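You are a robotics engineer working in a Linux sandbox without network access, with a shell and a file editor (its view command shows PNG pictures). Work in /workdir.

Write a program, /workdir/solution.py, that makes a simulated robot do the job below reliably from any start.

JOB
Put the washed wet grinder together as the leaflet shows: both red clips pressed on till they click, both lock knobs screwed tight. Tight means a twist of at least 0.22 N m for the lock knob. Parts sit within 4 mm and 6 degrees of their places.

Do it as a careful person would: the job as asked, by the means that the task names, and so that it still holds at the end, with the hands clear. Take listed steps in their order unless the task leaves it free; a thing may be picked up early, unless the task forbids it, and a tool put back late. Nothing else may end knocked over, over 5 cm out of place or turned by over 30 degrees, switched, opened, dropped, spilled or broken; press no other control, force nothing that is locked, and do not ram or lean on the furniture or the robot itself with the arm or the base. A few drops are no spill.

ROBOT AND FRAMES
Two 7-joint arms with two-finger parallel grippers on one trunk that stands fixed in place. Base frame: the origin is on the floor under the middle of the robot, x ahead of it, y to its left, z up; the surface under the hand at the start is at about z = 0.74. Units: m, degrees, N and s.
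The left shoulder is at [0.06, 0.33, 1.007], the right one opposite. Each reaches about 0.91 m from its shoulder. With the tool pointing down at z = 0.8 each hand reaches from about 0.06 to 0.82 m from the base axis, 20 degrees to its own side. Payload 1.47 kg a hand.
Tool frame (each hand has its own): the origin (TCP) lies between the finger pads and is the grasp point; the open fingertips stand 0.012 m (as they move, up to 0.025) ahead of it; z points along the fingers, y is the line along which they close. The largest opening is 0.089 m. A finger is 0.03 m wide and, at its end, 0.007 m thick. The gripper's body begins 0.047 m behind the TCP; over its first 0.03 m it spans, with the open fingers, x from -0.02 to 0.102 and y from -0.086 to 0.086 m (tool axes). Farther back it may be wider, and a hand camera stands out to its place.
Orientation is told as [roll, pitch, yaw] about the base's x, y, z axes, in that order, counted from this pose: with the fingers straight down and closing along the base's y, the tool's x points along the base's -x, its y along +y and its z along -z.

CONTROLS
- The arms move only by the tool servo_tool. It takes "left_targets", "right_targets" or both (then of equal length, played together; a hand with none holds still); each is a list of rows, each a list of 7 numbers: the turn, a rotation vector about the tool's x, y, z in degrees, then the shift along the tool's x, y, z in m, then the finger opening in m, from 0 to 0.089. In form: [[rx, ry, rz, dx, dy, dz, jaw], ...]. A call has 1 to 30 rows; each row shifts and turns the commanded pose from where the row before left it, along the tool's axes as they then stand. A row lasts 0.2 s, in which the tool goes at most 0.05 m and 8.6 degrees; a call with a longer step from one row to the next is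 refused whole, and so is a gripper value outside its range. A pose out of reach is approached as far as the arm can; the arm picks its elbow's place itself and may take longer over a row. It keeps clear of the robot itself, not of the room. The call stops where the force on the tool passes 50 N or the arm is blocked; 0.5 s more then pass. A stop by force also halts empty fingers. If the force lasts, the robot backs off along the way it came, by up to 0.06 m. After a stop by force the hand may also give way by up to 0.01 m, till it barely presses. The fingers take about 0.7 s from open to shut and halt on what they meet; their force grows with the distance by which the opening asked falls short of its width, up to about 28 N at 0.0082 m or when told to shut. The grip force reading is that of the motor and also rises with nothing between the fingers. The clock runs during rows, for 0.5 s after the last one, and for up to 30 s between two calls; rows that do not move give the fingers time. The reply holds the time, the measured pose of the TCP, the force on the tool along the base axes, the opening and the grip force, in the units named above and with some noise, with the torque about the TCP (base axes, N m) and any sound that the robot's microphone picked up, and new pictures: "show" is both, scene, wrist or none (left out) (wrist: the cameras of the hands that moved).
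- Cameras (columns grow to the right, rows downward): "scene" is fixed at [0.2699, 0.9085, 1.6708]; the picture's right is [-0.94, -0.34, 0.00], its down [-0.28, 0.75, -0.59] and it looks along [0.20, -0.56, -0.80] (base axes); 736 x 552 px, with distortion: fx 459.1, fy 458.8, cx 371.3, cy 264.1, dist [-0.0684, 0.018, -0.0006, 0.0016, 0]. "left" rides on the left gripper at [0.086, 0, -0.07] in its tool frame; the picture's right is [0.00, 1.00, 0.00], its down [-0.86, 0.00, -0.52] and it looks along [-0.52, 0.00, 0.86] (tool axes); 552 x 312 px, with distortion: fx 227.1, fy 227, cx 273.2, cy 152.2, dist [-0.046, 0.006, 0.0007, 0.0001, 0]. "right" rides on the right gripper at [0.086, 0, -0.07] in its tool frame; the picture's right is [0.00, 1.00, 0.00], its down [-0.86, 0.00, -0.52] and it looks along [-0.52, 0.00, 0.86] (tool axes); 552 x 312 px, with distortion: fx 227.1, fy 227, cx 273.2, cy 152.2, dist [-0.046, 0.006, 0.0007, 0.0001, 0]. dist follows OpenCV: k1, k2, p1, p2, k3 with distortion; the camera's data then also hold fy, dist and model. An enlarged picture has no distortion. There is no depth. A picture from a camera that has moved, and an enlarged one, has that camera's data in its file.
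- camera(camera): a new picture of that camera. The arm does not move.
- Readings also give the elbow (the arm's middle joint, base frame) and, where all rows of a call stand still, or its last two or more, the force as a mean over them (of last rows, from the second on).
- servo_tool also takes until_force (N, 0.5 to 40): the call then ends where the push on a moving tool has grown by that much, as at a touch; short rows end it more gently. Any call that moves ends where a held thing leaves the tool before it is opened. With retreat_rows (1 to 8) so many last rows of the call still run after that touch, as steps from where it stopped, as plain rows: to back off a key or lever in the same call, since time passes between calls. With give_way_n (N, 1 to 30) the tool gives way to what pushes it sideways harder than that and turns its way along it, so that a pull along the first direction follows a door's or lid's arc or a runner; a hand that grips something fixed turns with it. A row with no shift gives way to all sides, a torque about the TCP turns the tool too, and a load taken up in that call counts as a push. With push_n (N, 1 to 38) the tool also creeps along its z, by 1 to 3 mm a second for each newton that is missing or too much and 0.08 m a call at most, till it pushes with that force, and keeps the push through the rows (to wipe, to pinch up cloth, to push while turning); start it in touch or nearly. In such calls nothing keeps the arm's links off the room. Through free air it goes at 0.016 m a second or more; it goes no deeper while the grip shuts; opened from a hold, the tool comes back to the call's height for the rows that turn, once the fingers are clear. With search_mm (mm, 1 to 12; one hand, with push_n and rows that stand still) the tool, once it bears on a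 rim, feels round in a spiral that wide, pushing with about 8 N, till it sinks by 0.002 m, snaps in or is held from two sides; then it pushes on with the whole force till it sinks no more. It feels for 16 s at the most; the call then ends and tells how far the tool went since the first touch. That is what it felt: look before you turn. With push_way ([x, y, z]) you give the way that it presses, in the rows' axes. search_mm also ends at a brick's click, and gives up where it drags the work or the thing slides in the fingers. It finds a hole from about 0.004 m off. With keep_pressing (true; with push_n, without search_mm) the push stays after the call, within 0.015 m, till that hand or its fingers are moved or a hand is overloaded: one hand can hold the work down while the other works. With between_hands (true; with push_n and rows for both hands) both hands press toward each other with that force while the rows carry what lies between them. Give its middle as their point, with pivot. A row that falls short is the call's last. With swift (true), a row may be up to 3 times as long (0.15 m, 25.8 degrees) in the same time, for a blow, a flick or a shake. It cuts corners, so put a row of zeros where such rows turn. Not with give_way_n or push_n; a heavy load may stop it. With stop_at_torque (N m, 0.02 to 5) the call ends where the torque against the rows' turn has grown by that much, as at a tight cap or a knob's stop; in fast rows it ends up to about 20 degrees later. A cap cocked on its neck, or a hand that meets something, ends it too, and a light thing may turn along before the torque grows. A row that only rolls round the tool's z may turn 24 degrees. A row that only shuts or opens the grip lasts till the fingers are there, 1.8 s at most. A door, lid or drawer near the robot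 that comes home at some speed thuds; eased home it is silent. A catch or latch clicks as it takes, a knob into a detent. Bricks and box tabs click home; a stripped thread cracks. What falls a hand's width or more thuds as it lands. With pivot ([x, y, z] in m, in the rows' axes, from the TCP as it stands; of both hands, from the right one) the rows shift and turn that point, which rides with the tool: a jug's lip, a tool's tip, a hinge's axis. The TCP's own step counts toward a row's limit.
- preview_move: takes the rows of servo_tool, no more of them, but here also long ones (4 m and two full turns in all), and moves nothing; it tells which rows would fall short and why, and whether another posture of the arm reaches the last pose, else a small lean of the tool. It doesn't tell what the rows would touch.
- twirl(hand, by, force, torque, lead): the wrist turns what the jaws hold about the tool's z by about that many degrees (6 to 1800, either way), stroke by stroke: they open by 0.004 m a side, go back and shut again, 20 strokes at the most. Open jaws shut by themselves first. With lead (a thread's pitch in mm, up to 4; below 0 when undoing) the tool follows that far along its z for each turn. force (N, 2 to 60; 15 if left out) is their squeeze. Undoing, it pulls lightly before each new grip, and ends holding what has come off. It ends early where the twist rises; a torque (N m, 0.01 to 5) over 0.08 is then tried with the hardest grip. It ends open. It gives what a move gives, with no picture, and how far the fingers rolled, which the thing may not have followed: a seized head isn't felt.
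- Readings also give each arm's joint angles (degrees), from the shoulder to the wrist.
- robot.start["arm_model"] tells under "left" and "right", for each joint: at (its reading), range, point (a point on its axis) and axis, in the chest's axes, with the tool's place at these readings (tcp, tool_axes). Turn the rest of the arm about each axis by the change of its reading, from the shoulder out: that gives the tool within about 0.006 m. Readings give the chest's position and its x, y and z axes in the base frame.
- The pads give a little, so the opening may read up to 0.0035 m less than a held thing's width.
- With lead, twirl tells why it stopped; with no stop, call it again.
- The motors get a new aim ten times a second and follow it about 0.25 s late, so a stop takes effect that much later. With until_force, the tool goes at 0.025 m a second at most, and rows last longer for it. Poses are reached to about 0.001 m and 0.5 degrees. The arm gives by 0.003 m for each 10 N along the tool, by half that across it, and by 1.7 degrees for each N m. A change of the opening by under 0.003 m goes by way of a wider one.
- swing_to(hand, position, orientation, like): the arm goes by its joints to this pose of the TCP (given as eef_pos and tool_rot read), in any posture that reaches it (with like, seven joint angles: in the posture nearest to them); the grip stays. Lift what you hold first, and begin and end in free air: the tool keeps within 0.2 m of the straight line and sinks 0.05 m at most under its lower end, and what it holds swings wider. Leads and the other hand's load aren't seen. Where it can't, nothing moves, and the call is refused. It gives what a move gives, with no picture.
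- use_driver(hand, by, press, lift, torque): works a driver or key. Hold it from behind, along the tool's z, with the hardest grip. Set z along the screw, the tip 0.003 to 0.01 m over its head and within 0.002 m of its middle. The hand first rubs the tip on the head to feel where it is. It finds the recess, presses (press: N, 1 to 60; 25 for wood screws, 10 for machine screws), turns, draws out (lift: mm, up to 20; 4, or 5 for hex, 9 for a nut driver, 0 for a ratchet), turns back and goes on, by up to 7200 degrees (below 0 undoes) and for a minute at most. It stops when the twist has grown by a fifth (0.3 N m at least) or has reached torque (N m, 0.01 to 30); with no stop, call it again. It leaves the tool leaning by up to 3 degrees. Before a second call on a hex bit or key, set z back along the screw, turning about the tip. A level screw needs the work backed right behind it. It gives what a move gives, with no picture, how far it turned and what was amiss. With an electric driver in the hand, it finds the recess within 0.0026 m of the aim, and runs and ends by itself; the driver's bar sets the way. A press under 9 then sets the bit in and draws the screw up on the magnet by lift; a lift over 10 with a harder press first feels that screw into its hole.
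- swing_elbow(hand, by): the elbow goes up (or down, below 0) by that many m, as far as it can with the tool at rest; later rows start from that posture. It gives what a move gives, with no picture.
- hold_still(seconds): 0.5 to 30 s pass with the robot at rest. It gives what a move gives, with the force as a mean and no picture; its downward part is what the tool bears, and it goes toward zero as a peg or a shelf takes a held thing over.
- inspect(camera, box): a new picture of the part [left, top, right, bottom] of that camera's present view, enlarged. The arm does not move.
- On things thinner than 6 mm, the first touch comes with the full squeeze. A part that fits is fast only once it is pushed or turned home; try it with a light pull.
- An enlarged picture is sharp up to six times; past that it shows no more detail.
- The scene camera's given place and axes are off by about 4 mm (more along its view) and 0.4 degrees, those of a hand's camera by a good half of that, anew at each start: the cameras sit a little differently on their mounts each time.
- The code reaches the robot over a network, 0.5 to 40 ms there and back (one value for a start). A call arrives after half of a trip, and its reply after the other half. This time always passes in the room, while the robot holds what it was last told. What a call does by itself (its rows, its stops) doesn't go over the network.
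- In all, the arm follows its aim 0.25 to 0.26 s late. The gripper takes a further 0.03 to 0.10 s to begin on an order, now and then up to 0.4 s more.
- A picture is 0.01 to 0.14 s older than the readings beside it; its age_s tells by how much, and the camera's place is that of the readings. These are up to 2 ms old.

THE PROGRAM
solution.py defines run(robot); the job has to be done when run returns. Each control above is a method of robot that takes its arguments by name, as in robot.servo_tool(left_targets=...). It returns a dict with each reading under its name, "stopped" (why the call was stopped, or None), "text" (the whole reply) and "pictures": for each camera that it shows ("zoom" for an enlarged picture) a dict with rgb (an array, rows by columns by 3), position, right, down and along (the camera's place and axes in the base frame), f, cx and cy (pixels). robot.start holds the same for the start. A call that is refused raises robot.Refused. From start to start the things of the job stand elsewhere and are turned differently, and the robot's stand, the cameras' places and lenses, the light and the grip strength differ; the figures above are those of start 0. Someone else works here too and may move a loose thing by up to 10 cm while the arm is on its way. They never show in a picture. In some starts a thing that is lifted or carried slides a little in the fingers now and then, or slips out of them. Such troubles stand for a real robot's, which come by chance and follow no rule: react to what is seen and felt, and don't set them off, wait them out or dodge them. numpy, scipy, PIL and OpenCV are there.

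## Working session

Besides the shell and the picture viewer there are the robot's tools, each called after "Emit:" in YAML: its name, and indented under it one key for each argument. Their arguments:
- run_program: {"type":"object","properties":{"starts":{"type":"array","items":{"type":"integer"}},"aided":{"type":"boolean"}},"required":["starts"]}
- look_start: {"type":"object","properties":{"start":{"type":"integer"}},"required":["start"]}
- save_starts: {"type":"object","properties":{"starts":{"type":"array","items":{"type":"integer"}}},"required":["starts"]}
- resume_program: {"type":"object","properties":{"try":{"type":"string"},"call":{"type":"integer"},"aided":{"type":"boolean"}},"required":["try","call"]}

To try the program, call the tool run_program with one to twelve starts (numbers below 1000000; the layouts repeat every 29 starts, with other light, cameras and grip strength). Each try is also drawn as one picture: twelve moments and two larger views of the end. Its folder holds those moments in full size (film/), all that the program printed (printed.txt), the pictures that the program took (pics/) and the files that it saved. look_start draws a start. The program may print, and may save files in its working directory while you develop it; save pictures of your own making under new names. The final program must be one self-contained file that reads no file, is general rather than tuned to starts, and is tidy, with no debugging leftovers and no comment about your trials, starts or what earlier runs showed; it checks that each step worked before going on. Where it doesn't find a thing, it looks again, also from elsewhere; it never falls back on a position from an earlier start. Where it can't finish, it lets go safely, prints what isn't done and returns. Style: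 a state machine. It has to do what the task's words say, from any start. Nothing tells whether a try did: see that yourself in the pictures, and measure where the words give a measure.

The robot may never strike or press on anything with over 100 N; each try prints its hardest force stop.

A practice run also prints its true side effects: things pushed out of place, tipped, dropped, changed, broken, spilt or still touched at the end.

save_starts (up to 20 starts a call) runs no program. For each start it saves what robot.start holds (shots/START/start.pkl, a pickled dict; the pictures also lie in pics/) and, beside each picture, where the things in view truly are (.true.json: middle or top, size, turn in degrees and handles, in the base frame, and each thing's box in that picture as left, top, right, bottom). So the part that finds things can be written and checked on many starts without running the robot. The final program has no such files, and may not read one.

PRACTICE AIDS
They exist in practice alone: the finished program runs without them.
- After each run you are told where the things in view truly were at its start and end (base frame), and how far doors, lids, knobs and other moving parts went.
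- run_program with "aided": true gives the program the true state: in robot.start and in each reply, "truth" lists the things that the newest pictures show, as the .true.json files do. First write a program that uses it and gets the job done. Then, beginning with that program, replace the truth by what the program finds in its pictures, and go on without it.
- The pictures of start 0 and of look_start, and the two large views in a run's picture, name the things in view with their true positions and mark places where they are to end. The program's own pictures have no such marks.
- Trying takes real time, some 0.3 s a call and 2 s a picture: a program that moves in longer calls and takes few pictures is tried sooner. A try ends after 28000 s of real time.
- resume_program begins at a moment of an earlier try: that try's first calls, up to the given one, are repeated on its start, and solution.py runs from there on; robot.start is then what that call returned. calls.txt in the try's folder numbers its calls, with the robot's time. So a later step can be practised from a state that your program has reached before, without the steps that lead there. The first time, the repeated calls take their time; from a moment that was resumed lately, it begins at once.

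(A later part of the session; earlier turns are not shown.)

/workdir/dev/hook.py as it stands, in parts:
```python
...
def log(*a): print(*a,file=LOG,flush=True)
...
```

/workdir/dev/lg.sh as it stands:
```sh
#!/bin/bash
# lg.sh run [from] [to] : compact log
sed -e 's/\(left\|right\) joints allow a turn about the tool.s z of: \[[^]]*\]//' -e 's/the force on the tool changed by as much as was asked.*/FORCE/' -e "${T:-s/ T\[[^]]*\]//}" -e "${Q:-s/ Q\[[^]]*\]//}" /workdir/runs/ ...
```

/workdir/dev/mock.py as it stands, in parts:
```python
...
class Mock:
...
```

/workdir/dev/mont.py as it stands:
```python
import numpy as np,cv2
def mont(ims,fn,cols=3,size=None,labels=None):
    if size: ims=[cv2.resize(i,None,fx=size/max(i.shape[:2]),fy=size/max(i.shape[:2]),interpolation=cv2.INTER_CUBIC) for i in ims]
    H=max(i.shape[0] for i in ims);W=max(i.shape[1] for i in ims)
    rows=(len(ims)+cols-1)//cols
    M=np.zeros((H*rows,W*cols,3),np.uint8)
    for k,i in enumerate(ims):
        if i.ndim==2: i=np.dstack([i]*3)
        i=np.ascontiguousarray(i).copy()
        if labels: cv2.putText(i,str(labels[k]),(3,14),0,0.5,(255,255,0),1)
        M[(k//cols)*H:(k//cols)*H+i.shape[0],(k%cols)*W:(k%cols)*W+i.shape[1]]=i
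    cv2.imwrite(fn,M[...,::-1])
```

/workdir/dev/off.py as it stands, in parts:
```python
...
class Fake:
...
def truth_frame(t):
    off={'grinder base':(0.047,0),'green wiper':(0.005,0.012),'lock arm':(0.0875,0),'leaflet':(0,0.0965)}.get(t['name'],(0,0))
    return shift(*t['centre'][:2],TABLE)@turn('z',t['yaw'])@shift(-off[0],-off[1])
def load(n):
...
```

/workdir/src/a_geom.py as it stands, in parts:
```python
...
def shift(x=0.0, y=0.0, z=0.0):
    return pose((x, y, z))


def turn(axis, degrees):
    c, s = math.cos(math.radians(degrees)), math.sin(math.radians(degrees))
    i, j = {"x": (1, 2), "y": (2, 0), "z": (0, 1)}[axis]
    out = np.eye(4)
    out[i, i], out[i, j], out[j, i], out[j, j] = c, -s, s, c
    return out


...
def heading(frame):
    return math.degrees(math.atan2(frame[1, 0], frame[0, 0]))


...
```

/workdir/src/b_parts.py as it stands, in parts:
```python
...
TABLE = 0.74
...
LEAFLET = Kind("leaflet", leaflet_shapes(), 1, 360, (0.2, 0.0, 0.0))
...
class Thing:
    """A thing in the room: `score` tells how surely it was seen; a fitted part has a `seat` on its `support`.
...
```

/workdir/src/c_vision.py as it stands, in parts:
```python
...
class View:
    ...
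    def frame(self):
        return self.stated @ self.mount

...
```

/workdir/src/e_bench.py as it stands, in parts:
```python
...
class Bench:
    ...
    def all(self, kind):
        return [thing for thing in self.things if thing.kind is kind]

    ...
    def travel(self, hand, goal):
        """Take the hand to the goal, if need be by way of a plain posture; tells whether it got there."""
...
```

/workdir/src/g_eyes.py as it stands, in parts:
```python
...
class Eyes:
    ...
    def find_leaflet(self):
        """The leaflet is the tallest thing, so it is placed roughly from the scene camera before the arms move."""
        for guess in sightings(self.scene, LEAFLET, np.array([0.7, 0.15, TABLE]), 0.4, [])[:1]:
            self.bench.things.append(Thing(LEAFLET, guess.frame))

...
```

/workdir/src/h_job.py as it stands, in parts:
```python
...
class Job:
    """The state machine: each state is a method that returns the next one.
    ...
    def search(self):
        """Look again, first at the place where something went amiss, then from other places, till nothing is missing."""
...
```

```bash
cd /workdir; W=200 dev/lg.sh 027_start60 127 142; echo; W=190 dev/lg.sh 027_start61 152 198 | grep -v " n1  p"; cat runs/027_start66/printed.txt; grep -nE "PLAN|SETBACK|tell_rest" runs/027_start66/log.txt | cut -c1-170 | tail -14; tail -2 runs/027_start66/log.txt | cut -c1-200
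```

```text
== take #4 n120 real 1874 cpu 180
  121 t259 servo l n7 {'until_force': 7} p[310.2 291.5 24.2] F[0.6 -0.3 -0.1] w74.0 g0 
  122 t262 servo l n1  p[310.3 291.4 24.4] F[-0.5 -0.2 -0.1] w55.6 g28 
  123 t263 servo l n1  p[310.3 291.4 24.4] F[0.0 -0.1 0.6] w55.6 g28 
 measure_grip 0.1s [310.5 291.1 -0.1] h11.7 l0.0 
== lift #5 n124 real 1886 cpu 181
  125 t266 servo l n4  p[310.3 290.7 49.6] F[-0.8 -0.2 -0.5] w55.6 g28 
== carry #6 n125 real 1890 cpu 181
  126 t273 servo l n17  p[500.8 180.0 189.3] F[0.4 0.1 0.1] w0.2 g23 stopped in row 17 (left hand): the held thing left the tool; the commanded pose is now the measured one
!! SETBACK stopped in row 17 (left hand): the held thing left the tool; the commanded pose is now the measured one
== recover #7 n126 real 1898 cpu 181
  127 t275 servo l n3  p[500.8 180.0 189.2] F[-0.3 0.6 0.2] w0.2 g22 
  128 t277 servo l n1  p[500.8 180.0 189.2] F[0.2 -0.5 0.0] w63.9 g0 
  129 t280 servo l n5 {'until_force': 10} p[500.6 180.1 212.7] F[0.1 -0.4 -0.5] w63.9 g0 
  130 t282 servo l n4  p[500.8 179.6 242.5] F[-0.6 0.1 -0.1] w63.9 g0 
== search #8 n130 real 1908 cpu 181

== take #6 n122 real 1940 cpu 195
  123 t292 servo l n7 {'until_force': 7} p[358.4 229.5 24.9] F[0.4 0.0 0.0] w73.8 g0 
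 measure_grip 0.1s [358.7 230.0 -0.1] h6.0 l0.0 
== lift #7 n126 real 1952 cpu 195
  127 t300 servo l n4  p[357.5 230.9 48.9] F[0.8 -0.9 -0.1] w55.4 g28 
== carry #8 n127 real 1955 cpu 195
  128 t305 servo l n17  p[550.3 231.0 187.7] F[-0.4 0.6 -0.5] w55.4 g28 
 measure_slide 0.2s [0.79 0.82 0.82] slide [0.7 0.4 -0.9][0.3 -0.5 -0.0] at [549.4 231.4 162.2] h90.0 l0.6 
  134 t315 servo l n9 {'until_force': 7} p[549.8 229.6 146.1] F[0.5 0.1 0.5] w54.2 g0 
== align #9 n134 real 1981 cpu 196
 measure_slide 1.3s [ 0.05 -0.08  0.12  0.03  0.02  0.12  0.19] slide [-0.0 -0.0 0.0][0.0 -0.0 0.0] at [549.5 230.1 120.2] h90.0 l0.4 
 measure_support 0.6s [0.78 0.72 0.86 0.86] [548.9 230.6 -0.3] h-90.0 l0.0 
== insert #10 n139 real 2001 cpu 198
  140 t330 servo l n2 {'until_force': 7} p[549.5 228.8 136.4] F[0.9 0.6 -0.1] w0.1 g20 
  141 t332 servo l n1 {'until_force': 7} p[549.8 228.9 132.3] F[0.1 -1.0 -0.5] w0.1 g20 
  142 t334 servo l n1 {'until_force': 7} p[549.1 229.3 127.8] F[0.1 0.0 0.6] w0.1 g21 
  143 t337 servo l n16 {'until_force': 6} p[549.2 229.2 125.3] F[-0.7 0.4 0.4] w0.1 g20 stopped in row 4 (left hand): FORCE
 shortfall 14.8
== settle #11 n144 real 2016 cpu 198
== ease #12 n144 real 2016 cpu 198
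 measure_slide 1.0s [0.11 0.19 0.18 0.12 0.2  0.2 ] slide [-0.0 -0.0 0.0][0.0 -0.0 0.0] at [549.0 230.4 99.4] h90.0 l0.5 
  147 t350 servo l n10 {'push_n': 8, 'push_way': [-0.008726535498373935, 0.006980994472961184, 0.9999375546974741], 'give_way_n': 2} p[549.7 229.2 125.2] F[-0.8 -1.4 7.6] w0.1 g22 
 measure_slide 0.9s [0.12 0.18 0.21 0.11 0.18 0.2 ] slide [-0.0 -0.0 0.0][0.0 -0.0 0.0] at [549.0 230.4 99.5] h90.1 l0.5 
  150 t373 servo l n10 {'push_n': 8, 'push_way': [-0.0017453283658983088, 0.001745325707611866, 0.9999969538288952], 'search_mm': 4} p[544.6 231.8 125.6] F[-2.6 -4.8 9.0] w0.1 g21 the left t
 measure_slide 0.7s [ 0.14 -0.04  0.19  0.13  0.13  0.2   0.19] slide [-0.0 -0.0 0.0][0.0 -0.0 0.0] at [544.4 233.2 99.3] h89.8 l0.6 
 shortfall 14.6
== retry #13 n152 real 2079 cpu 200
  153 t378 servo l n3 {'until_force': 15} p[545.9 237.8 133.3] F[-1.5 0.8 0.4] w0.1 g21 
== carry #14 n153 real 2083 cpu 200
  154 t380 servo l n4  p[548.5 228.7 191.2] F[0.4 0.3 0.3] w0.1 g21 
!! SETBACK the black coupler is no longer in the fingers
== recover #15 n154 real 2085 cpu 200
  155 t382 servo l n3  p[548.5 228.9 190.8] F[-0.3 -0.1 0.4] w0.1 g21 
  157 t387 servo l n5 {'until_force': 10} p[547.9 229.0 214.2] F[0.0 -0.3 -1.0] w64.1 g0 
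  158 t389 servo l n4  p[547.6 228.6 243.5] F[-0.5 -0.2 -0.6] w64.1 g0 
== search #16 n158 real 2095 cpu 200
carry: stopped in row 18 (left hand): the held thing left the tool; the commanded pose is now the measured one
carry: swing_to was refused: it found no way there; nothing moved
carry: swing_to was refused: it found no way there; nothing moved
384: PLAN 5s roller stone right cost 9.6 pitch 49 RELAY from [779.6 51.0 -0.0] h46.9 l0.0 to [412.4 -53.3 0.0] h135.0 l0.0
414: PLAN 0s roller stone left cost 2.9 pitch 0  from [413.2 -53.0 -0.0] h135.0 l0.0 to [600.1 229.6 114.1] h-90.0 l0.0
459: PLAN 2s red clip left cost 2.8 pitch 0  from [401.7 122.0 -0.0] h-15.0 l0.0 to [600.1 199.4 173.2] h-90.1 l0.1
553: PLAN 9s red clip right cost 5.4 pitch 0 RELAY from [446.9 77.1 -0.0] h91.5 l0.0 to [412.4 -28.3 0.0] h45.0 l0.0
584: PLAN 1s red clip left cost 2.0 pitch 0  from [413.0 -27.7 -0.0] h44.9 l0.0 to [602.8 359.1 173.1] h88.6 l0.3
631: PLAN 1s green wiper left cost 1.8 pitch 0  from [400.1 803.9 -0.0] h-141.3 l0.0 to [540.9 281.1 128.1] h88.4 l0.4
678: PLAN 0s green wiper left cost 6.6 pitch 12  from [625.4 767.0 0.0] h150.8 l0.0 to [661.2 276.7 127.7] h-92.0 l0.2
696:!! SETBACK stopped in row 18 (left hand): the held thing left the tool; the commanded pose is now the measured one
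737: tell_rest 28.1s green wiper views 6 0.68 [503.5 587.4 11.8] h54.1 l90.0 z[-0.8 0.6 -0.0] up[0.7 -0.7 -0.0] 
739: PLAN 2s green wiper left cost 7.0 pitch 52 RELAY from [503.5 587.4 11.8] h54.1 l90.0 to [405.4 -38.4 0.0] h-15.7 l0.0
761:!! SETBACK swing_to was refused: it found no way there; nothing moved
766:!! SETBACK swing_to was refused: it found no way there; nothing moved
813: tell_rest 28.2s green wiper views 6 0.78 [500.3 592.7 11.8] h54.1 l90.0 z[-0.8 0.6 -0.0] up[0.7 -0.7 -0.0] 
815: PLAN 1s green wiper left cost 10.8 pitch 38 RELAY from [500.3 592.7 11.8] h54.1 l90.0 to [400.1 -27.3 0.0] h-75.7 l0.0
  680 t1797 servo l n10  p[407.7 -10.4 123.6] F[0.2 -0.4 -0.2] T[0.0 1.0 1.0] w88.8 g0 Q[76.5 12.9 -33.4 121.5 9.7 48.3 141.8] 
  681 t1799 servo l n1  p[407.8 -10.5 123.7] F[0.2 -0.4 0.0] T[0.0 -2.0 -1.0] w88.8 g0 Q[76.5 12.9 -33.4 121.5 9.7 48.3 141.7] 
```

View /workdir/runs/027_start60/film.png

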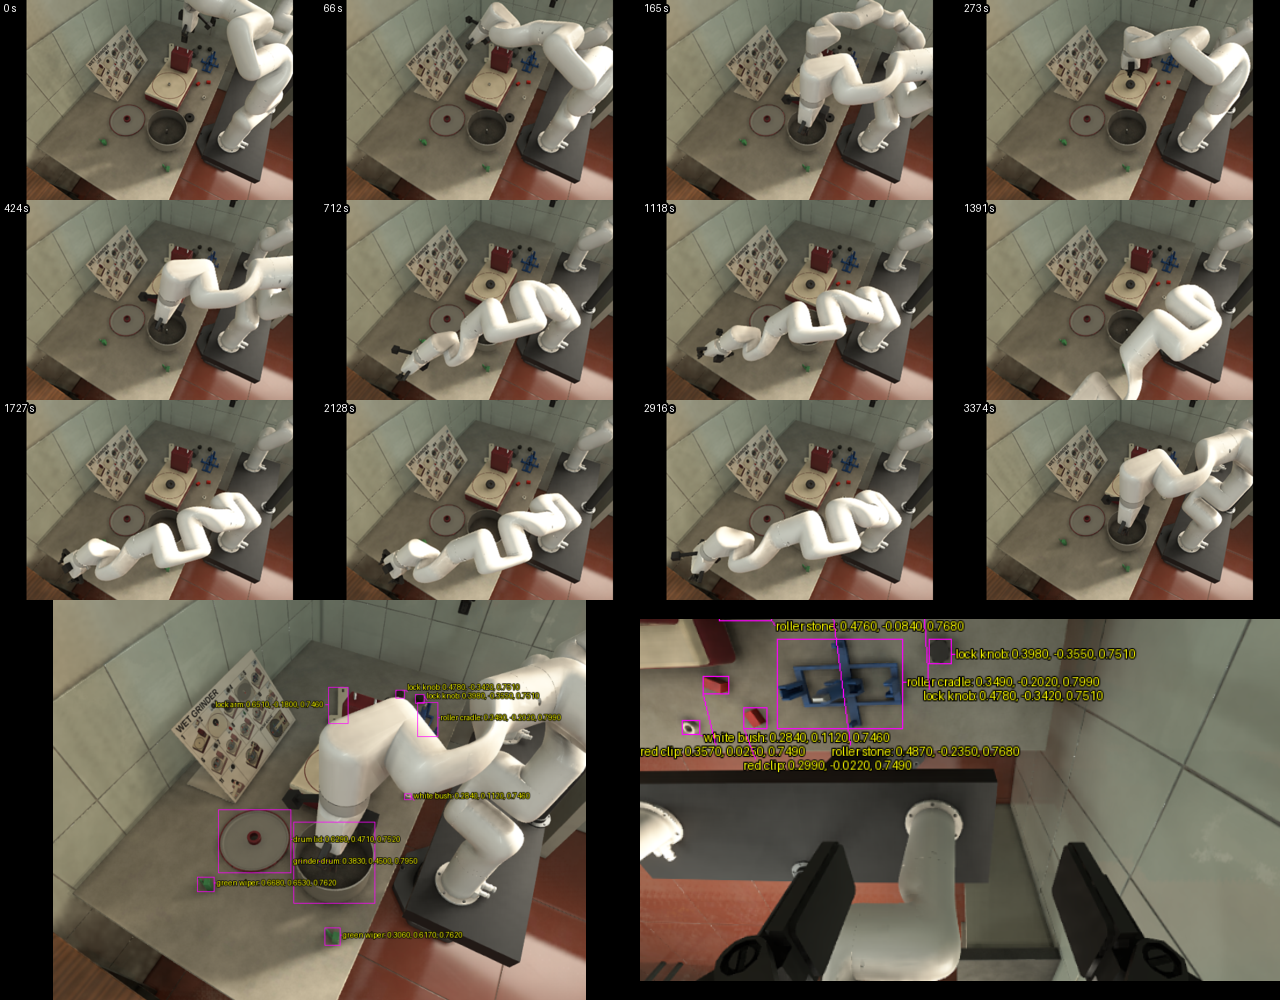

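```bash
cd /workdir; cat > dev/slips.py <<'E'
import glob,re,sys
for f in sorted(glob.glob('/workdir/runs/%s/log.txt'%(sys.argv[1] if len(sys.argv)>1 else '02[1-9]*'))):
    L=open(f).read().split('\n');plan='';lift=None
    for i,l in enumerate(L):
        if ' PLAN' in l: plan=l
        if l.startswith('== lift'): lift=i
        if 'SETBACK' in l and ('left the tool' in l or 'no longer' in l):
            mv=[x for x in L[lift:i] if re.match(r'  \d+ t',x)]
            rest=next((x for x in L[i:] if 'tell_rest' in x or ' PLAN' in x),'')
            g=lambda x:re.search(r'p(\[.*?\])',x).group(1)
            print(f.split('/')[3],' '.join(plan.split()[2:5]),'RELAY' if 'RELAY' in plan else '',g(mv[0]),'->',g(mv[-1]),'target',re.search(r'to (\[.*?\])',plan).group(1),'| found',(re.search(r'(\[.*?\] h\S+ l\S+)',rest) or [0,''])[1])
E
python3 dev/slips.py; grep -h "measure_slide" runs/02[57]*/log.txt | awk -F'slide \\[' '{print $NF}' | awk -F'[] []' '{if ($3<-2.5) print}' | wc -l;  grep -H "measure_slide" runs/02[357]*/log.txt | grep -E "slide \[[-0-9.]+ [-0-9.]+ -([3-9]|[0-9]{2})" | cut -c1-190 | head -20
```

```text
022_start14 roller stone right RELAY [575.3 -184.9 67.3] -> [458.5 -138.5 120.5] target [404.3 -132.0 0.0] | found [542.2 -189.2 -0.0] h101.1 l0.0
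023_start10 roller stone right RELAY [437.4 -384.2 68.0] -> [436.8 -259.4 144.4] target [355.5 -83.8 0.0] | found [398.0 -398.0 0.0] h93.7 l0.0
023_start12 roller stone right RELAY [676.5 -22.5 72.3] -> [649.0 -37.5 262.4] target [393.2 -152.4 0.0] | found [695.9 -160.6 -0.0] h73.9 l0.0
023_start12 red clip right  [282.7 261.6 57.7] -> [282.6 261.4 60.0] target [499.4 259.1 172.6] | found [256.6 259.6 -0.0] h-175.4 l0.0
023_start12 red clip left  [291.6 0.1 53.8] -> [338.8 28.7 213.3] target [499.1 259.9 172.9] | found [278.2 -17.0 -0.0] h27.3 l0.0
023_start5 roller stone right  [457.2 -118.7 67.8] -> [464.6 -105.1 248.1] target [500.7 130.9 113.5] | found [461.5 -123.9 -0.0] h90.3 l0.0
024_start10 lock arm right  [571.3 -242.2 51.7] -> [571.3 -242.2 51.7] target [449.4 229.3 222.3] | found [678.5 -231.9 0.0] h-174.0 l0.0
024_start7 roller stone right RELAY [393.4 -226.1 77.2] -> [394.4 -222.2 185.4] target [398.0 -192.0 20.7] | found [366.7 -176.6 0.0] h-57.8 l0.0
024_start9 roller stone right  [360.5 -299.1 68.6] -> [435.2 -202.4 203.7] target [451.1 179.7 114.0] | found [350.6 -192.9 20.7] h-60.5 l68.1
025_start40 roller stone left RELAY [533.7 -40.1 71.8] -> [490.9 -99.2 192.4] target [460.7 -130.9 0.0] | found [530.7 -37.5 -0.0] h89.6 l0.0
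027_start43 roller stone right RELAY [563.4 -92.0 68.3] -> [400.0 -124.1 111.1] target [404.2 -130.8 0.0] | found [271.3 -144.1 0.0] h-96.9 l0.0
027_start60 black coupler left  [310.3 290.7 49.6] -> [500.8 180.0 189.3] target [500.6 181.1 84.9] | found [309.8 904.4 28.0] h-34.3 l90.0
027_start61 black coupler left  [357.5 230.9 48.9] -> [548.5 228.7 191.2] target [549.2 230.7 84.6] | found [215.4 -134.2 28.0] h132.5 l90.0
027_start63 green wiper left  [463.8 761.3 69.9] -> [542.4 563.2 167.8] target [442.1 180.7 127.2] | found [508.7 712.7 11.8] h49.4 l90.0
027_start65 white bush left  [499.1 442.1 45.7] -> [499.1 442.1 45.7] target [451.3 280.3 114.1] | found [496.5 422.1 -0.0] h-0.7 l0.0
027_start66 green wiper left  [623.8 767.4 72.3] -> [640.6 354.5 294.0] target [661.2 276.7 127.7] | found [503.5 587.4 11.8] h54.1 l90.0
4
runs/023_start10/log.txt: measure_slide 0.2s [0.12 0.76] slide [0.1 0.2 -3.4][-0.1 0.1 0.8] at [449.6 229.8 97.9] h91.1 l0.4 true [450.0 230.0 96.0] h-178.0 l0.0 tilt0
runs/023_start12/log.txt: measure_slide 0.4s [0.01 0.06 0.12 0.05 0.16 0.04 0.04] slide [-0.3 1.7 -12.4][0.1 0.2 0.7] at [478.9 197.7 186.0] h136.4 l58.3 true [452.0 223.0 58.0] h-113.0 l0.0
runs/023_start12/log.txt: measure_slide 0.4s [0.13 0.16 0.27 0.12 0.62] slide [1.1 3.8 -10.9][2.9 -0.5 -1.3] at [350.3 502.7 92.5] h133.6 l57.9 true [319.0 536.0 -29.0] h-114.0 l0.0 tilt58
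runs/023_start12/log.txt: measure_slide 1.4s [0.25 0.25 0.34 0.23 0.25 0.19 0.22] slide [-0.5 0.2 -4.0][0.2 0.5 0.7] at [499.8 179.4 170.1] h90.8 l0.7 true [501.0 180.0 170.0] h-85.0 l0.0 ti
runs/023_start12/log.txt: measure_slide 0.2s [0.16 0.45 0.79] slide [3.7 0.1 -4.2][0.1 -7.9 0.1] at [499.5 255.5 200.6] h-89.4 l7.7 true [500.0 259.0 203.0] h95.0 l0.0 tilt91
runs/023_start2/log.txt: measure_slide 0.2s [0.13 0.49 0.75] slide [-0.2 0.1 -4.2][0.1 0.5 -0.0] at [500.9 176.3 255.2] h0.1 l0.6 true [500.0 177.0 254.0] h-90.0 l0.0 tilt0
runs/023_start6/log.txt: measure_slide 0.2s [0.31 0.52 0.83] slide [-0.1 6.3 -5.8][10.0 0.1 0.1] at [419.2 639.2 18.4] h109.3 l10.0 true [425.0 640.4 17.0] h110.0 l0.0 tilt10
runs/023_start7/log.txt: measure_slide 0.2s [0.51 0.86] slide [-0.6 0.3 -5.9][0.1 -0.9 -0.2] at [449.6 360.0 199.1] h88.8 l0.9 true [450.0 360.0 201.0] h-91.0 l0.0 tilt1
runs/023_start9/log.txt: measure_slide 0.4s [0.15 0.32 0.85] slide [0.2 0.1 -6.1][0.3 -0.2 -1.1] at [450.2 229.2 114.1] h88.8 l0.4 true [450.0 230.0 115.0] h178.0 l0.0 tilt0
runs/027_start58/log.txt: measure_slide 0.2s [0.35 0.77 0.77] slide [-0.0 0.0 -4.3][0.2 -2.6 -0.0] at [451.9 227.9 224.1] h-90.6 l7.0 
runs/027_start63/log.txt: measure_slide 0.2s [0.65 0.81 0.81] slide [-0.4 -0.1 -4.1][-0.1 -1.2 -0.4] at [503.3 258.0 199.7] h89.6 l1.3 
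runs/027_start65/log.txt: measure_slide 0.3s [0.31 0.68 0.68] slide [-0.2 0.3 -4.8][0.2 0.2 -1.7] at [451.2 280.3 211.9] h88.3 l0.4 
```

Emit:
save_starts:
  starts: [59,60,61,64,66,67,68,69,70,71,72,87,88,89,90,91,92,93,94,95]

```text
shots/59: start.pkl, pics/000_scene.true.json, pics/000_right.true.json, pics/000_left.true.json
shots/60: start.pkl, pics/000_scene.true.json, pics/000_right.true.json, pics/000_left.true.json
shots/61: start.pkl, pics/000_scene.true.json, pics/000_right.true.json, pics/000_left.true.json
shots/64: start.pkl, pics/000_scene.true.json, pics/000_right.true.json, pics/000_left.true.json
shots/66: start.pkl, pics/000_scene.true.json, pics/000_right.true.json, pics/000_left.true.json
shots/67: start.pkl, pics/000_scene.true.json, pics/000_right.true.json, pics/000_left.true.json
shots/68: start.pkl, pics/000_scene.true.json, pics/000_right.true.json, pics/000_left.true.json
shots/69: start.pkl, pics/000_scene.true.json, pics/000_right.true.json, pics/000_left.true.json
shots/70: start.pkl, pics/000_scene.true.json, pics/000_right.true.json, pics/000_left.true.json
shots/71: start.pkl, pics/000_scene.true.json, pics/000_right.true.json, pics/000_left.true.json
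shots/72: start.pkl, pics/000_scene.true.json, pics/000_right.true.json, pics/000_left.true.json
shots/87: start.pkl, pics/000_scene.true.json, pics/000_right.true.json, pics/000_left.true.json
shots/88: start.pkl, pics/000_scene.true.json, pics/000_right.true.json, pics/000_left.true.json
shots/89: start.pkl, pics/000_scene.true.json, pics/000_right.true.json, pics/000_left.true.json
shots/90: start.pkl, pics/000_scene.true.json, pics/000_right.true.json, pics/000_left.true.json
shots/91: start.pkl, pics/000_scene.true.json, pics/000_right.true.json, pics/000_left.true.json
shots/92: start.pkl, pics/000_scene.true.json, pics/000_right.true.json, pics/000_left.true.json
shots/93: start.pkl, pics/000_scene.true.json, pics/000_right.true.json, pics/000_left.true.json
shots/94: start.pkl, pics/000_scene.true.json, pics/000_right.true.json, pics/000_left.true.json
shots/95: start.pkl, pics/000_scene.true.json, pics/000_right.true.json, pics/000_left.true.json
```

```bash
cd /workdir; export OMP_NUM_THREADS=1 OPENBLAS_NUM_THREADS=1; cat > dev/leaf_test.py <<'E'
exec(open('/workdir/dev/off.py').read())
import json,os
for n in sorted(int(x) for x in os.listdir('/workdir/shots') if x.isdigit()):
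    R=Fake(n);p=R.start['pictures']['scene'];job=Job(R);t0=time.time();job.eyes.find_leaflet()
    T=[t for c in ('scene','left','right') for t in (lambda d:d if isinstance(d,list) else d.get('things',d))(json.load(open(f'/workdir/shots/{n}/pics/000_{c}.true.json'))) if t['name']=='leaflet']
    L=job.bench.all(LEAFLET)
    print(n,n%29,np.round(p['position'],2),round(p['f']),'found',[(l.frame[:2,3].round(3).tolist(),round(heading(l))) for l in L],'true',[(truth_frame(t)[:2,3].round(3).tolist(),t['yaw']) for t in T[:1]],'L',np.round(R.start['left_eef_pos'],2),'%.1fs'%(time.time()-t0))
E
python3 dev/leaf_test.py; python3 - <<'E'
import pickle,numpy as np
L=pickle.load(open('/workdir/dev/layouts.pkl','rb'))
for k in L: print(k,[(n[:4],np.round(np.array(F)[:2,3],3).tolist(),round(np.degrees(np.arctan2(F[1][0],F[0][0])))) for n,F in L[k] if n in('leaflet','grinder base')])
E
```

```text
0 [('grin', [0.45, 0.231], -90), ('leaf', [0.72, 0.369], -90)]
1 [('grin', [0.45, 0.231], -90), ('leaf', [0.644, 0.153], -74)]
2 [('grin', [0.5, 0.181], -90), ('leaf', [0.766, 0.18], -87)]
3 [('grin', [0.55, 0.231], -90), ('leaf', [0.824, 0.269], -91)]
4 [('grin', [0.5, 0.181], -90), ('leaf', [0.758, 0.175], -89)]
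5 [('grin', [0.5, 0.181], -90), ('leaf', [0.754, 0.267], -89)]
6 [('grin', [0.55, 0.231], -90), ('leaf', [0.74, 0.192], -90)]
7 [('grin', [0.45, 0.281], -90), ('leaf', [0.72, 0.226], -91)]
8 [('grin', [0.6, 0.281], -90), ('leaf', [0.872, 0.31], -90)]
9 [('grin', [0.45, 0.231], -90), ('leaf', [0.722, 0.26], -90)]
10 [('grin', [0.45, 0.231], -90), ('leaf', [0.719, 0.226], -87)]
11 [('grin', [0.5, 0.231], -90), ('leaf', [0.668, 0.16], -86)]
12 [('grin', [0.5, 0.181], -90), ('leaf', [0.764, 0.156], -91)]
13 [('grin', [0.6, 0.281], -90), ('leaf', [0.856, 0.25], -88)]
14 [('grin', [0.6, 0.181], -90), ('leaf', [0.805, 0.095], -102)]Traceback (most recent call last):
  File "/workdir/dev/leaf_test.py", line 7, in <module>
    print(n,n%29,np.round(p['position'],2),round(p['f']),'found',[(l.frame[:2,3].round(3).tolist(),round(heading(l))) for l in L],'true',[(truth_frame(t)[:2,3].round(3).tolist(),t['yaw']) for t in T[:1]],'L',np.round(R.start['left_eef_pos'],2),'%.1fs'%(time.time()-t0))
                                                                                                         ~~~~~~~^^^
  File "/workdir/src/a_geom.py", line 62, in heading
    return math.degrees(math.atan2(frame[1, 0], frame[0, 0]))
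                                   ~~~~~^^^^^^
TypeError: 'Thing' object is not subscriptable
```

```bash
cd /workdir; export OMP_NUM_THREADS=1 OPENBLAS_NUM_THREADS=1; sed -i 's/round(heading(l))/round(heading(l.frame))/' dev/leaf_test.py; python3 dev/leaf_test.py | cut -c1-150; head -8 src/c_vision.py
```

```text
0 0 [0.27 0.91 1.67] 459 found [([0.72, 0.38], -90)] true [] L [0.46 0.   1.04] 0.2s
1 1 [ 0.1  -0.51  1.78] 593 found [([0.648, 0.165], -74)] true [] L [0.39 0.07 1.14] 0.2s
2 2 [0.25 0.91 1.65] 512 found [([0.778, 0.169], -88)] true [] L [0.51 0.08 1.1 ] 0.2s
3 3 [-0.1  -0.4   1.52] 570 found [([0.829, 0.267], -91)] true [] L [0.37 0.13 1.13] 0.3s
4 4 [0.22 0.97 1.66] 519 found [([0.766, 0.178], -89)] true [([0.758, 0.175], -89.0)] L [0.48 0.13 1.04] 0.2s
5 5 [0.07 1.36 1.7 ] 707 found [([0.794, 0.239], -89)] true [] L [0.45 0.11 1.04] 0.2s
6 6 [ 0.03 -0.47  2.13] 705 found [([0.732, 0.178], -91)] true [] L [0.38 0.09 1.06] 0.3s
7 7 [-0.2  -0.36  1.62] 713 found [([0.736, 0.16], -88)] true [] L [0.42 0.2  1.05] 0.3s
8 8 [0.18 1.08 2.04] 589 found [([0.876, 0.302], -90)] true [] L [0.38 0.1  1.1 ] 0.2s
9 9 [-0.21 -0.36  1.58] 691 found [([0.714, 0.264], -90)] true [] L [0.38 0.09 1.14] 0.2s
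10 10 [0.01 0.96 1.62] 563 found [([0.724, 0.228], -87)] true [] L [0.38 0.09 1.08] 0.2s
11 11 [-0.18  1.43  1.36] 713 found [([0.677, 0.135], -85)] true [] L [0.39 0.03 1.08] 0.2s
12 12 [-0.09  0.92  1.56] 580 found [([0.765, 0.147], -91)] true [] L [0.45 0.12 1.04] 0.2s
13 13 [0.12 1.35 1.71] 655 found [([0.867, 0.245], -88)] true [] L [0.37 0.12 1.14] 0.2s
14 14 [0.4  0.73 1.82] 455 found [([0.824, 0.086], -102)] true [] L [0.38 0.07 1.1 ] 0.2s
59 1 [-1.76  2.    1.73] 713 found [([0.201, -0.08], -89)] true [([0.644, 0.153], -74.0)] L [0.49 0.1  1.09] 0.2s
60 2 [0.21 0.85 1.7 ] 510 found [([0.767, 0.172], -88)] true [] L [0.46 0.07 1.13] 0.2s
61 3 [0.31 0.23 1.97] 589 found [([0.835, 0.262], -90)] true [] L [0.48 0.13 1.04] 0.3s
64 6 [0.05 0.01 2.3 ] 713 found [([0.748, 0.194], -90)] true [] L [0.38 0.08 1.13] 0.2s
66 8 [-0.2   1.26  1.64] 713 found [([0.876, 0.298], -90)] true [] L [0.37 0.13 1.08] 0.2s
67 9 [0.16 0.93 1.69] 514 found [([0.738, 0.261], -90)] true [] L [0.44 0.16 1.05] 0.2s
68 10 [-0.25 -0.57  2.02] 713 found [([0.733, 0.228], -87)] true [] L [0.38 0.1  1.07] 0.2s
69 11 [0.07 1.06 1.51] 473 found [([0.667, 0.15], -86)] true [] L [0.32 0.04 1.14] 0.2s
70 12 [0.03 0.98 1.59] 512 found [([0.763, 0.165], -90)] true [] L [0.39 0.03 1.06] 0.2s
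71 13 [0.14 1.09 2.01] 587 found [([0.87, 0.231], -88)] true [] L [0.37 0.12 1.09] 0.2s
72 14 [-0.15 -0.42  1.56] 630 found [([0.785, 0.141], -83)] true [] L [0.45 0.1  1.04] 0.2s
87 0 [0.14 1.04 1.45] 515 found [([0.745, 0.356], -88)] true [] L [0.39 0.05 1.08] 0.2s
88 1 [ 0.13 -0.04  2.  ] 588 found [([0.649, 0.162], -74)] true [([0.644, 0.153], -74.0)] L [0.39 0.04 1.08] 0.2s
89 2 [0.01 1.13 1.86] 704 found [([0.78, 0.173], -87)] true [] L [0.38 0.08 1.12] 0.2s
90 3 [-0.2   1.15  1.67] 713 found [([0.851, 0.268], -90)] true [] L [0.37 0.14 1.13] 0.2s
91 4 [-0.02 -0.25  1.79] 554 found [([0.43, 0.173], -92)] true [] L [0.37 0.13 1.09] 0.2s
92 5 [0.04 1.26 1.83] 675 found [([0.775, 0.261], -89)] true [] L [0.45 0.1  1.05] 0.2s
93 6 [-0.12 -0.37  1.64] 662 found [([0.757, 0.207], -88)] true [] L [0.38 0.07 1.13] 0.3s
94 7 [-0.09 -0.24  1.79] 609 found [([0.732, 0.289], -92)] true [] L [0.36 0.16 1.13] 0.2s
95 8 [-0.09  1.29  1.69] 696 found [([0.868, 0.295], -90)] true [] L [0.38 0.08 1.11] 0.2s


# ---------------------------------------------------------------- pictures

NEAREST = 0.16
UPRIGHT = (np.eye(4),)
```

```bash
cd /workdir; export Q="s/xxx//" W=250; dev/lg.sh 027_start64 296 309 | sed 's/ F\[[^]]*\]//'; echo ...; dev/lg.sh 027_start64 436 446| sed 's/ F\[[^]]*\]//'; grep -A17 " refit" runs/027_start64/log.txt | cut -c1-100; echo; dev/lg.sh 027_start66 752 772| sed 's/ F\[[^]]*\]//'; grep " scan" runs/027_start62/log.txt | cut -c1-60
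```

```text
== choose #43 n239 real 2600 cpu 263
 PLAN 5s roller stone right cost 5.0 pitch 0 RELAY from [561.3 -227.6 -0.0] h66.8 l0.0 to [404.8 -142.7 0.0] h90.0 l0.0
== approach #44 n239 real 2606 cpu 268
  240 t686 servo l n13  p[327.6 550.0 359.1] w28.0 g0 Q[-21.8 -26.1 -13.4 119.5 -5.8 86.0 -33.2] 
  241 t688 servo r n1  p[455.9 -353.8 317.3] w73.9 g0 Q[-11.6 -16.3 7.0 118.9 2.0 77.2 174.7] 
!! SETBACK there is no way to the roller stone
== recover #45 n241 real 2617 cpu 269
  242 t692 servo r n3  p[455.9 -353.8 317.3] w73.9 g0 Q[-11.6 -16.3 7.0 118.9 2.0 77.2 174.7] 
  243 t693 servo r n1  p[455.9 -353.8 317.3] w73.9 g0 Q[-11.6 -16.3 7.0 118.9 2.0 77.2 174.7] 
  244 t696 servo r n9 {'until_force': 10} p[456.1 -353.3 362.5] w73.9 g0 Q[-11.8 -15.7 7.1 111.1 1.9 84.5 174.8] 
  245 t699 servo r n4  p[455.7 -353.2 392.5] w73.9 g0 Q[-12.0 -14.8 7.1 105.3 1.8 89.4 174.9] 
== search #46 n245 real 2628 cpu 269
  246 t719 servo l n21  p[539.8 -199.9 276.4] w28.0 g0 Q[33.4 27.2 18.1 86.0 -13.1 37.4 7.9] 
  247 t721 servo l n1  p[539.8 -199.9 276.4] w28.0 g0 Q[33.4 27.2 18.1 86.0 -13.1 37.4 7.8] 
...
 PLAN 2s roller stone right cost 5.4 pitch 0 RELAY from [418.3 -311.8 -0.0] h-4.4 l0.0 to [404.8 -142.7 0.0] h0.0 l0.0
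== approach #68 n342 real 3046 cpu 327
  343 t1025 servo l n14  p[329.7 549.8 358.4] w64.0 g0 Q[-27.7 -25.3 -8.9 119.4 -3.6 85.7 -35.2] 
  344 t1026 servo r n1  p[455.9 -353.2 392.5] w73.9 g0 Q[-12.0 -14.8 7.2 105.2 1.8 89.4 174.9] 
!! SETBACK there is no way to the roller stone
== recover #69 n344 real 3053 cpu 328
  345 t1029 servo r n3  p[455.9 -353.2 392.5] w73.9 g0 Q[-12.0 -14.8 7.2 105.2 1.8 89.4 174.9] 
  346 t1030 servo r n1  p[455.9 -353.2 392.5] w73.9 g0 Q[-12.0 -14.8 7.2 105.2 1.8 89.4 174.9] 
  347 t1034 servo r n10 {'until_force': 10} p[456.0 -353.0 437.2] w73.9 g0 Q[-12.2 -12.3 7.3 95.3 1.6 96.9 175.2] 
  348 t1036 servo r n4  p[456.2 -353.7 467.6] w73.9 g0 Q[-12.3 -9.9 7.4 87.6 1.3 102.2 175.4] 
== search #70 n348 real 3062 cpu 328
 refit 0.0s 
    leaflet 1.00 [742.4 191.1 -0.0] h-90.2 l0.0 
    grinder drum 0.68 [429.7 483.3 -0.0] h-1.6 l0.0 
    roller cradle 0.63 [394.4 -138.0 -0.0] h91.0 l0.0 
    red clip 0.84 [377.7 -21.6 -0.0] h1.8 l0.0 
    red clip 0.83 [348.3 89.6 -0.0] h-178.9 l0.0 
    black coupler 0.81 [358.3 288.6 -0.0] h6.7 l0.0 
    lock knob 0.71 [334.8 -317.7 -0.0] h0.3 l0.0 
    white bush 0.91 [405.9 130.5 -0.0] h-5.4 l0.0 
    green wiper 0.65 [409.4 757.4 0.0] h109.3 l0.0 
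    green wiper 0.55 [425.7 642.6 -0.0] h107.8 l0.0 
    grinder base 1.00 [550.6 230.6 -0.2] h-89.9 l0.0 
    drum lid 0.84 [780.1 560.7 -0.0] h2.0 l0.0 
    lock arm 0.78 [817.2 -120.6 -0.0] h-143.6 l0.0 
    roller stone 0.56 [561.3 -227.6 -0.0] h66.8 l0.0 
    roller stone 0.51 [418.3 -311.8 -0.0] h-4.4 l0.0 
    lock knob 0.50 [569.7 -49.6 -0.0] h3.1 l0.0  missing []
== choose #2 n89 real 1952 cpu 227

  589 t1488 servo l n9 {'until_force': 7} p[464.3 615.9 30.7] w41.2 g0 Q[-51.5 57.4 -14.3 93.4 -107.1 -70.0 30.7] 
  590 t1490 servo l n1  p[464.2 615.9 31.0] w24.4 g27 Q[-51.5 57.3 -14.3 93.5 -107.1 -70.0 30.7] 
  591 t1491 servo l n1  p[464.2 615.9 31.0] w24.4 g27 Q[-51.5 57.3 -14.3 93.5 -107.1 -70.0 30.7] 
 measure_grip 0.1s [503.6 587.5 11.8] h54.3 l90.0 
== lift #145 n592 real 3732 cpu 300
  593 t1495 servo l n4  p[464.4 617.1 54.9] w24.4 g27 Q[-50.8 54.2 -15.1 94.2 -108.1 -71.1 33.0] 
== carry #146 n593 real 3735 cpu 300
  594 t1498 servo l n8  p[464.3 616.8 229.9] w24.4 g27 Q[-45.9 36.1 -20.5 90.5 -115.4 -81.0 53.3] 
  595 t1530 servo l n5  p[464.7 617.1 318.0] w24.4 g27 Q[-44.4 32.1 -22.5 80.1 -117.3 -88.2 65.9] 
!! SETBACK swing_to was refused: it found no way there; nothing moved
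== recover #147 n596 real 3796 cpu 308
  597 t1533 servo l n3  p[464.8 617.1 317.7] w24.4 g27 Q[-44.5 32.1 -22.5 80.2 -117.2 -88.2 65.8] 
  598 t1536 servo l n6 {'until_force': 15} p[464.7 617.2 347.9] w24.4 g27 Q[-44.3 31.9 -23.1 74.7 -117.2 -91.2 70.7] 
== carry #148 n598 real 3802 cpu 308
!! SETBACK swing_to was refused: it found no way there; nothing moved
== recover #149 n599 real 3806 cpu 309
  600 t1539 servo l n3  p[464.8 617.2 347.6] w24.4 g27 Q[-44.4 31.9 -23.1 74.7 -117.2 -91.2 70.6] 
  601 t1547 servo l n30 {'until_force': 6} p[463.4 617.9 228.4] w24.4 g27 Q[-47.2 36.1 -18.9 90.5 -116.1 -80.5 53.4] 
  602 t1554 servo l n30 {'until_force': 6} p[462.0 620.1 107.8] w24.4 g27 Q[-50.0 47.9 -16.4 94.7 -110.9 -73.8 38.5] 
  603 t1560 servo l n27 {'until_force': 6} p[460.3 621.2 30.8] w24.4 g27 Q[-52.0 58.0 -14.6 92.2 -107.4 -70.9 30.9] stopped in row 22 (left hand): FORCE
  604 t1562 servo l n1  p[460.2 620.8 30.3] w31.4 g0 Q[-51.8 57.9 -14.7 92.4 -107.4 -70.7 30.9] 
 scan 19.8s ['lock arm', 'roller cradle', 'green wiper', 'lo
 scan 16.3s ['lock arm', 'roller cradle', 'lock knob']
 scan 15.7s ['lock arm', 'roller cradle', 'lock knob']
 scan 16.3s []
 scan 4.3s []
 scan 4.7s []
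 scan 4.2s []
```

```bash
cd /workdir; export Q="s/xxx//" W=210; dev/lg.sh 027_start66 740 747| sed 's/ F\[[^]]*\]//'; dev/lg.sh 027_start66 773 782| sed 's/ F\[[^]]*\]//' | sed 's/{.position.*}//'; dev/lg.sh 027_start66 815 870| sed 's/ F\[[^]]*\]//' | grep -v " n1 " | sed 's/{.position.*}//' | cut -c1-150 | head -30
export OMP_NUM_THREADS=1 OPENBLAS_NUM_THREADS=1; cat > dev/start_test.py <<'E'
exec(open('/workdir/dev/mock.py').read())
import os
for n in sorted(int(x) for x in os.listdir('/workdir/shots') if x.isdigit()):
    job=Job(Fake(n));m=Mock(job);out=[]
    job.bench.things.append(Thing(LEAFLET,shift(0.64,0.2,TABLE)@turn('z',-90)))
    for h in job.rig.hands[::-1]:
        q=np.degrees(h.joints).round();ok=job.bench.travel(h,h.park)
        if not ok or 'swing' in str(m.log): out.append((h.side,q,ok,m.log))
    if out: print(n,out)
E
python3 dev/start_test.py
```

```text
== approach #143 n578 real 3685 cpu 299
  579 t1461 servo l n1  p[474.3 607.2 108.1] w41.2 g0 Q[-12.2 15.6 -22.5 119.6 7.9 46.3 143.7] 
  580 t1468 servo l n24  p[464.5 614.4 119.2] w41.2 g0 Q[-20.3 25.5 -41.6 131.3 -84.4 -48.9 45.9] 
  581 t1470 swing l n0 {'by': 0.15} p[464.7 614.7 119.5] w41.2 g0 Q[-29.4 22.7 -31.7 131.5 -86.3 -44.6 45.3] left hand out of reach, approached as far as the arm can: row 1
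  582 t1473 servo l n7  p[463.9 615.9 123.7] w41.2 g0 Q[-41.9 47.6 -26.6 95.8 -106.1 -79.1 38.4] 
  583 t1475 swing l n0 {'by': 0.15} p[464.1 615.7 123.7] w41.2 g0 Q[-49.2 45.6 -16.6 95.2 -111.8 -74.1 40.7] left hand out of reach, approached as far as the arm can: row 1
  584 t1476 servo l n1  p[464.2 615.6 123.6] w41.2 g0 Q[-49.1 45.7 -16.7 95.2 -111.7 -74.1 40.7] 
 sight_closely 0.3s green wiper 0.74 q0.74 m1.4 s0.99 [503.4 587.3 11.8] h54.3 l90.0 
  605 t1564 servo l n6 {'until_force': 10} p[462.4 620.6 60.0] w31.4 g0 Q[-50.8 54.0 -15.6 93.6 -108.6 -71.8 33.6] 
  606 t1566 servo l n4  p[461.3 619.4 90.6] w31.4 g0 Q[-49.9 49.8 -16.6 94.9 -109.9 -73.1 36.3] 
== search #150 n606 real 3834 cpu 309
  607 t1569 servo l n7  p[462.6 618.5 231.6] w31.4 g0 Q[-45.7 35.9 -21.0 90.3 -115.8 -81.1 53.5] 
  608 t1573 servo l n5  p[463.1 618.2 302.0] w31.4 g0 Q[-44.4 32.5 -22.7 82.3 -117.4 -86.9 63.6] 
  609 t1579 swing l n0 {'position': [0.4345204429395528, 0.5986437955218508, 1.1147481122288863], 'like': [-35.63890612220334, -2.846719864319897, -0.0011277663226078093, 95.89276551244487, 0.002591730710517925
  610 t1586 servo l n30  p[441.1 512.3 255.3] w31.4 g0 Q[-18.1 -9.8 -7.1 122.6 -1.1 67.3 -140.4] 
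  611 t1588 servo l n1  p[441.7 511.4 254.1] w31.4 g0 Q[-17.9 -9.7 -7.2 122.7 -1.1 67.1 -141.8] 
  612 t1589 servo l n1  p[441.5 511.8 254.3] w31.4 g0 Q[-17.9 -9.7 -7.2 122.7 -1.1 67.1 -141.9] 
  613 t1591 servo l n1  p[441.5 511.8 254.3] w88.7 g0 Q[-17.9 -9.7 -7.2 122.7 -1.1 67.1 -141.9] 
 PLAN 1s green wiper left cost 10.8 pitch 38 RELAY from [500.3 592.7 11.8] h54.1 l90.0 to [400.1 -27.3 0.0] h-75.7 l0.0
== approach #154 n639 real 3996 cpu 349
  641 t1700 servo l n9  p[464.6 617.3 125.0] w41.5 g0 Q[-33.3 13.3 -16.2 123.8 54.2 54.1 57.9] 
 sight_closely 0.3s green wiper 0.73 q0.73 m1.1 s1.00 [500.1 592.9 11.8] h54.1 l90.0 
  644 t1707 servo l n13 {'until_force': 7} p[465.9 617.5 63.3] w41.5 g0 Q[-34.2 21.5 -14.3 123.5 61.4 50.2 49.7] 
 sight_closely 0.3s green wiper 0.71 q0.71 m0.1 s1.00 [499.9 592.9 11.8] h53.6 l90.0 
== take #155 n646 real 4028 cpu 350
  647 t1713 servo l n8 {'until_force': 7} p[465.2 617.9 33.2] w41.5 g0 Q[-35.1 25.9 -13.3 122.4 64.4 49.2 45.5] 
 measure_grip 0.1s [502.6 591.2 11.8] h53.5 l90.0 
== lift #156 n650 real 4037 cpu 350
  651 t1720 servo l n4  p[465.1 618.4 58.0] w24.0 g27 Q[-34.4 22.4 -14.3 123.1 61.6 50.4 48.7] 
== carry #157 n651 real 4040 cpu 350
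  652 t1730 servo l n30  p[388.8 -46.6 114.5] w24.0 g27 Q[48.9 39.6 23.8 91.2 -50.4 96.5 148.3] 
== set_down #158 n652 real 4050 cpu 352
  653 t1734 servo l n10 {'until_force': 6} p[388.8 -46.4 68.7] w24.0 g27 Q[48.3 44.6 24.1 91.1 -52.4 93.7 151.8] 
  654 t1737 servo l n12 {'until_force': 6} p[389.6 -46.4 43.6] w24.0 g26 Q[49.0 47.3 23.1 90.7 -53.1 91.9 153.2] stopped in row 11 (left hand): FORCE
== release #159 n654 real 4057 cpu 352
  656 t1742 servo l n6 {'until_force': 10} p[389.2 -45.7 72.7] w31.7 g0 Q[48.7 43.8 23.5 91.5 -51.9 93.5 151.3] 
  657 t1744 servo l n4  p[388.5 -45.7 103.8] w31.7 g0 Q[48.7 40.5 23.9 91.6 -50.8 95.6 149.2] 
 left at [400.6 -27.9 -2.5] h-75.7 l0.2 off [0.7 0.4 -2.5][-0.0 -0.1 0.0]
== check_spot #160 n657 real 4064 cpu 352
== choose #161 n657 real 4064 cpu 352
== examine #162 n657 real 4064 cpu 352
  658 t1749 servo l n15  p[386.0 -1.3 217.7] w31.7 g0 Q[56.2 -16.8 -11.7 148.6 -8.4 17.2 5.9] 
  661 t1758 servo l n20  p[395.8 -23.6 122.8] w88.8 g0 Q[77.3 12.9 -32.1 121.5 9.2 47.9 -155.7] 
  664 t1765 servo l n9  p[400.0 -40.5 123.4] w88.8 g0 Q[84.5 17.0 -39.2 117.9 14.1 49.6 -98.0] 
  667 t1770 servo l n4  p[404.6 -42.2 124.1] w88.8 g0 Q[87.8 19.1 -43.4 116.7 17.0 50.4 -83.2] 
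  668 t1772 swing l n0 {'by': 0.15} p[404.8 -42.1 124.3] w88.8 g0 Q[72.1 15.7 -26.4 117.0 9.2 49.1 -77.8] left hand out of reach, approached as far as
  669 t1774 servo l n7  p[417.1 -45.3 123.4] w88.8 g0 Q[74.7 18.4 -30.5 114.4 12.2 50.3 -37.7] 
  672 t1780 servo l n7  p[426.0 -36.7 123.0] w88.8 g0 Q[80.4 19.9 -38.1 114.4 15.6 50.5 1.4] 
```

```bash
cd /workdir; grep -nE "^  [0-9]+ t[0-9]+ [a-z]+ r |calibrate" runs/027_start64/log.txt | sed 's/ F\[[^]]*\] T\[[^]]*\]//' | cut -c1-330 | head -12;  grep -nE "^  [0-9]+ t[0-9]+ [a-z]+ r " runs/027_start64/log.txt | sed 's/ F\[[^]]*\] T\[[^]]*\]//' | cut -c1-230 | sed -n 11,18p; python3 - <<'E'
import pickle
s=pickle.load(open('/workdir/shots/64/start.pkl','rb'))
print({k:v for k,v in s.items() if k.startswith('right')})
E
```

```text
2:  1 t2 swing r n0 {'by': 0.15} p[455.9 -354.5 317.6] w88.9 g0 Q[-11.4 -16.3 6.9 118.9 1.9 77.2 174.8] right hand out of reach, approached as far as the arm can: row 1
67:== calibrate #1 n59 real 1793 cpu 197
85: calibrate 6.6s True [0.47 0.81 0.8  0.87 0.47 0.81 0.53 0.82 0.77 0.74 0.45 0.82] mount [0.1 0.6 -2.6][-0.0 0.0 -0.0] base [550.6 230.6 -0.2] h-89.9 l0.0 
87: calibrate 24.0s False [] mount [0.0 0.0 0.0][0.0 0.0 0.0] base [550.6 230.6 -0.2] h-89.9 l0.0 
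300:  241 t688 servo r n1  p[455.9 -353.8 317.3] w73.9 g0 Q[-11.6 -16.3 7.0 118.9 2.0 77.2 174.7] 
303:  242 t692 servo r n3  p[455.9 -353.8 317.3] w73.9 g0 Q[-11.6 -16.3 7.0 118.9 2.0 77.2 174.7] 
304:  243 t693 servo r n1  p[455.9 -353.8 317.3] w73.9 g0 Q[-11.6 -16.3 7.0 118.9 2.0 77.2 174.7] 
305:  244 t696 servo r n9 {'until_force': 10} p[456.1 -353.3 362.5] w73.9 g0 Q[-11.8 -15.7 7.1 111.1 1.9 84.5 174.8] 
306:  245 t699 servo r n4  p[455.7 -353.2 392.5] w73.9 g0 Q[-12.0 -14.8 7.1 105.3 1.8 89.4 174.9] 
439:  344 t1026 servo r n1  p[455.9 -353.2 392.5] w73.9 g0 Q[-12.0 -14.8 7.2 105.2 1.8 89.4 174.9] 
442:  345 t1029 servo r n3  p[455.9 -353.2 392.5] w73.9 g0 Q[-12.0 -14.8 7.2 105.2 1.8 89.4 174.9] 
443:  346 t1030 servo r n1  p[455.9 -353.2 392.5] w73.9 g0 Q[-12.0 -14.8 7.2 105.2 1.8 89.4 174.9] 
445:  348 t1036 servo r n4  p[456.2 -353.7 467.6] w73.9 g0 Q[-12.3 -9.9 7.4 87.6 1.3 102.2 175.4] 
447:  349 t1039 servo r n7  p[325.4 -370.5 256.1] w73.9 g0 Q[-8.4 -42.4 -0.2 148.0 -0.2 74.3 138.5] 
448:  350 t1041 servo r n1  p[325.7 -370.5 256.4] w73.9 g0 Q[-8.5 -42.4 -0.2 147.9 -0.2 74.3 138.5] 
449:  351 t1043 servo r n1  p[325.7 -370.5 256.4] w88.7 g0 Q[-8.5 -42.4 -0.2 147.9 -0.2 74.3 138.5] 
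471:  359 t1061 servo r n19  p[374.0 -319.8 227.6] w88.7 g0 Q[22.1 -55.9 -15.8 166.8 -33.2 46.1 41.7] 
472:  360 t1063 swing r n0 {'by': 0.15} p[374.1 -319.8 228.1] w88.7 g0 Q[15.0 -54.9 -9.1 167.4 -25.0 43.4 35.7] right hand out of reach, approached as far as the arm can: row 1
473:  361 t1066 servo r n4  p[379.3 -313.3 223.2] w88.7 g0 Q[18.6 -58.0 -18.8 170.9 -28.1 36.9 19.3] 
474:  362 t1068 swing r n0 {'by': 0.15} p[379.2 -313.5 223.2] w88.7 g0 Q[12.6 -57.0 -12.1 171.6 -18.4 34.9 12.6] right hand out of reach, approached as far as the arm can: row 1
{'right_eef_pos': [0.4555, -0.3538, 1.0558], 'right_tool_rot': [0.0, 0.0, 0.0], 'right_contact_force': [-0.5, -0.8, -0.2], 'right_wrist_torque': [0.0, 0.0, 0.01], 'right_grip_width': 0.0889, 'right_gripper_force': 0.1, 'right_joint angles': [-59.8, -25.1, 45.9, 118.3, 18.0, 80.3, 160.2], 'right_elbow': [0.0468, -0.2309, 1.287]}
```

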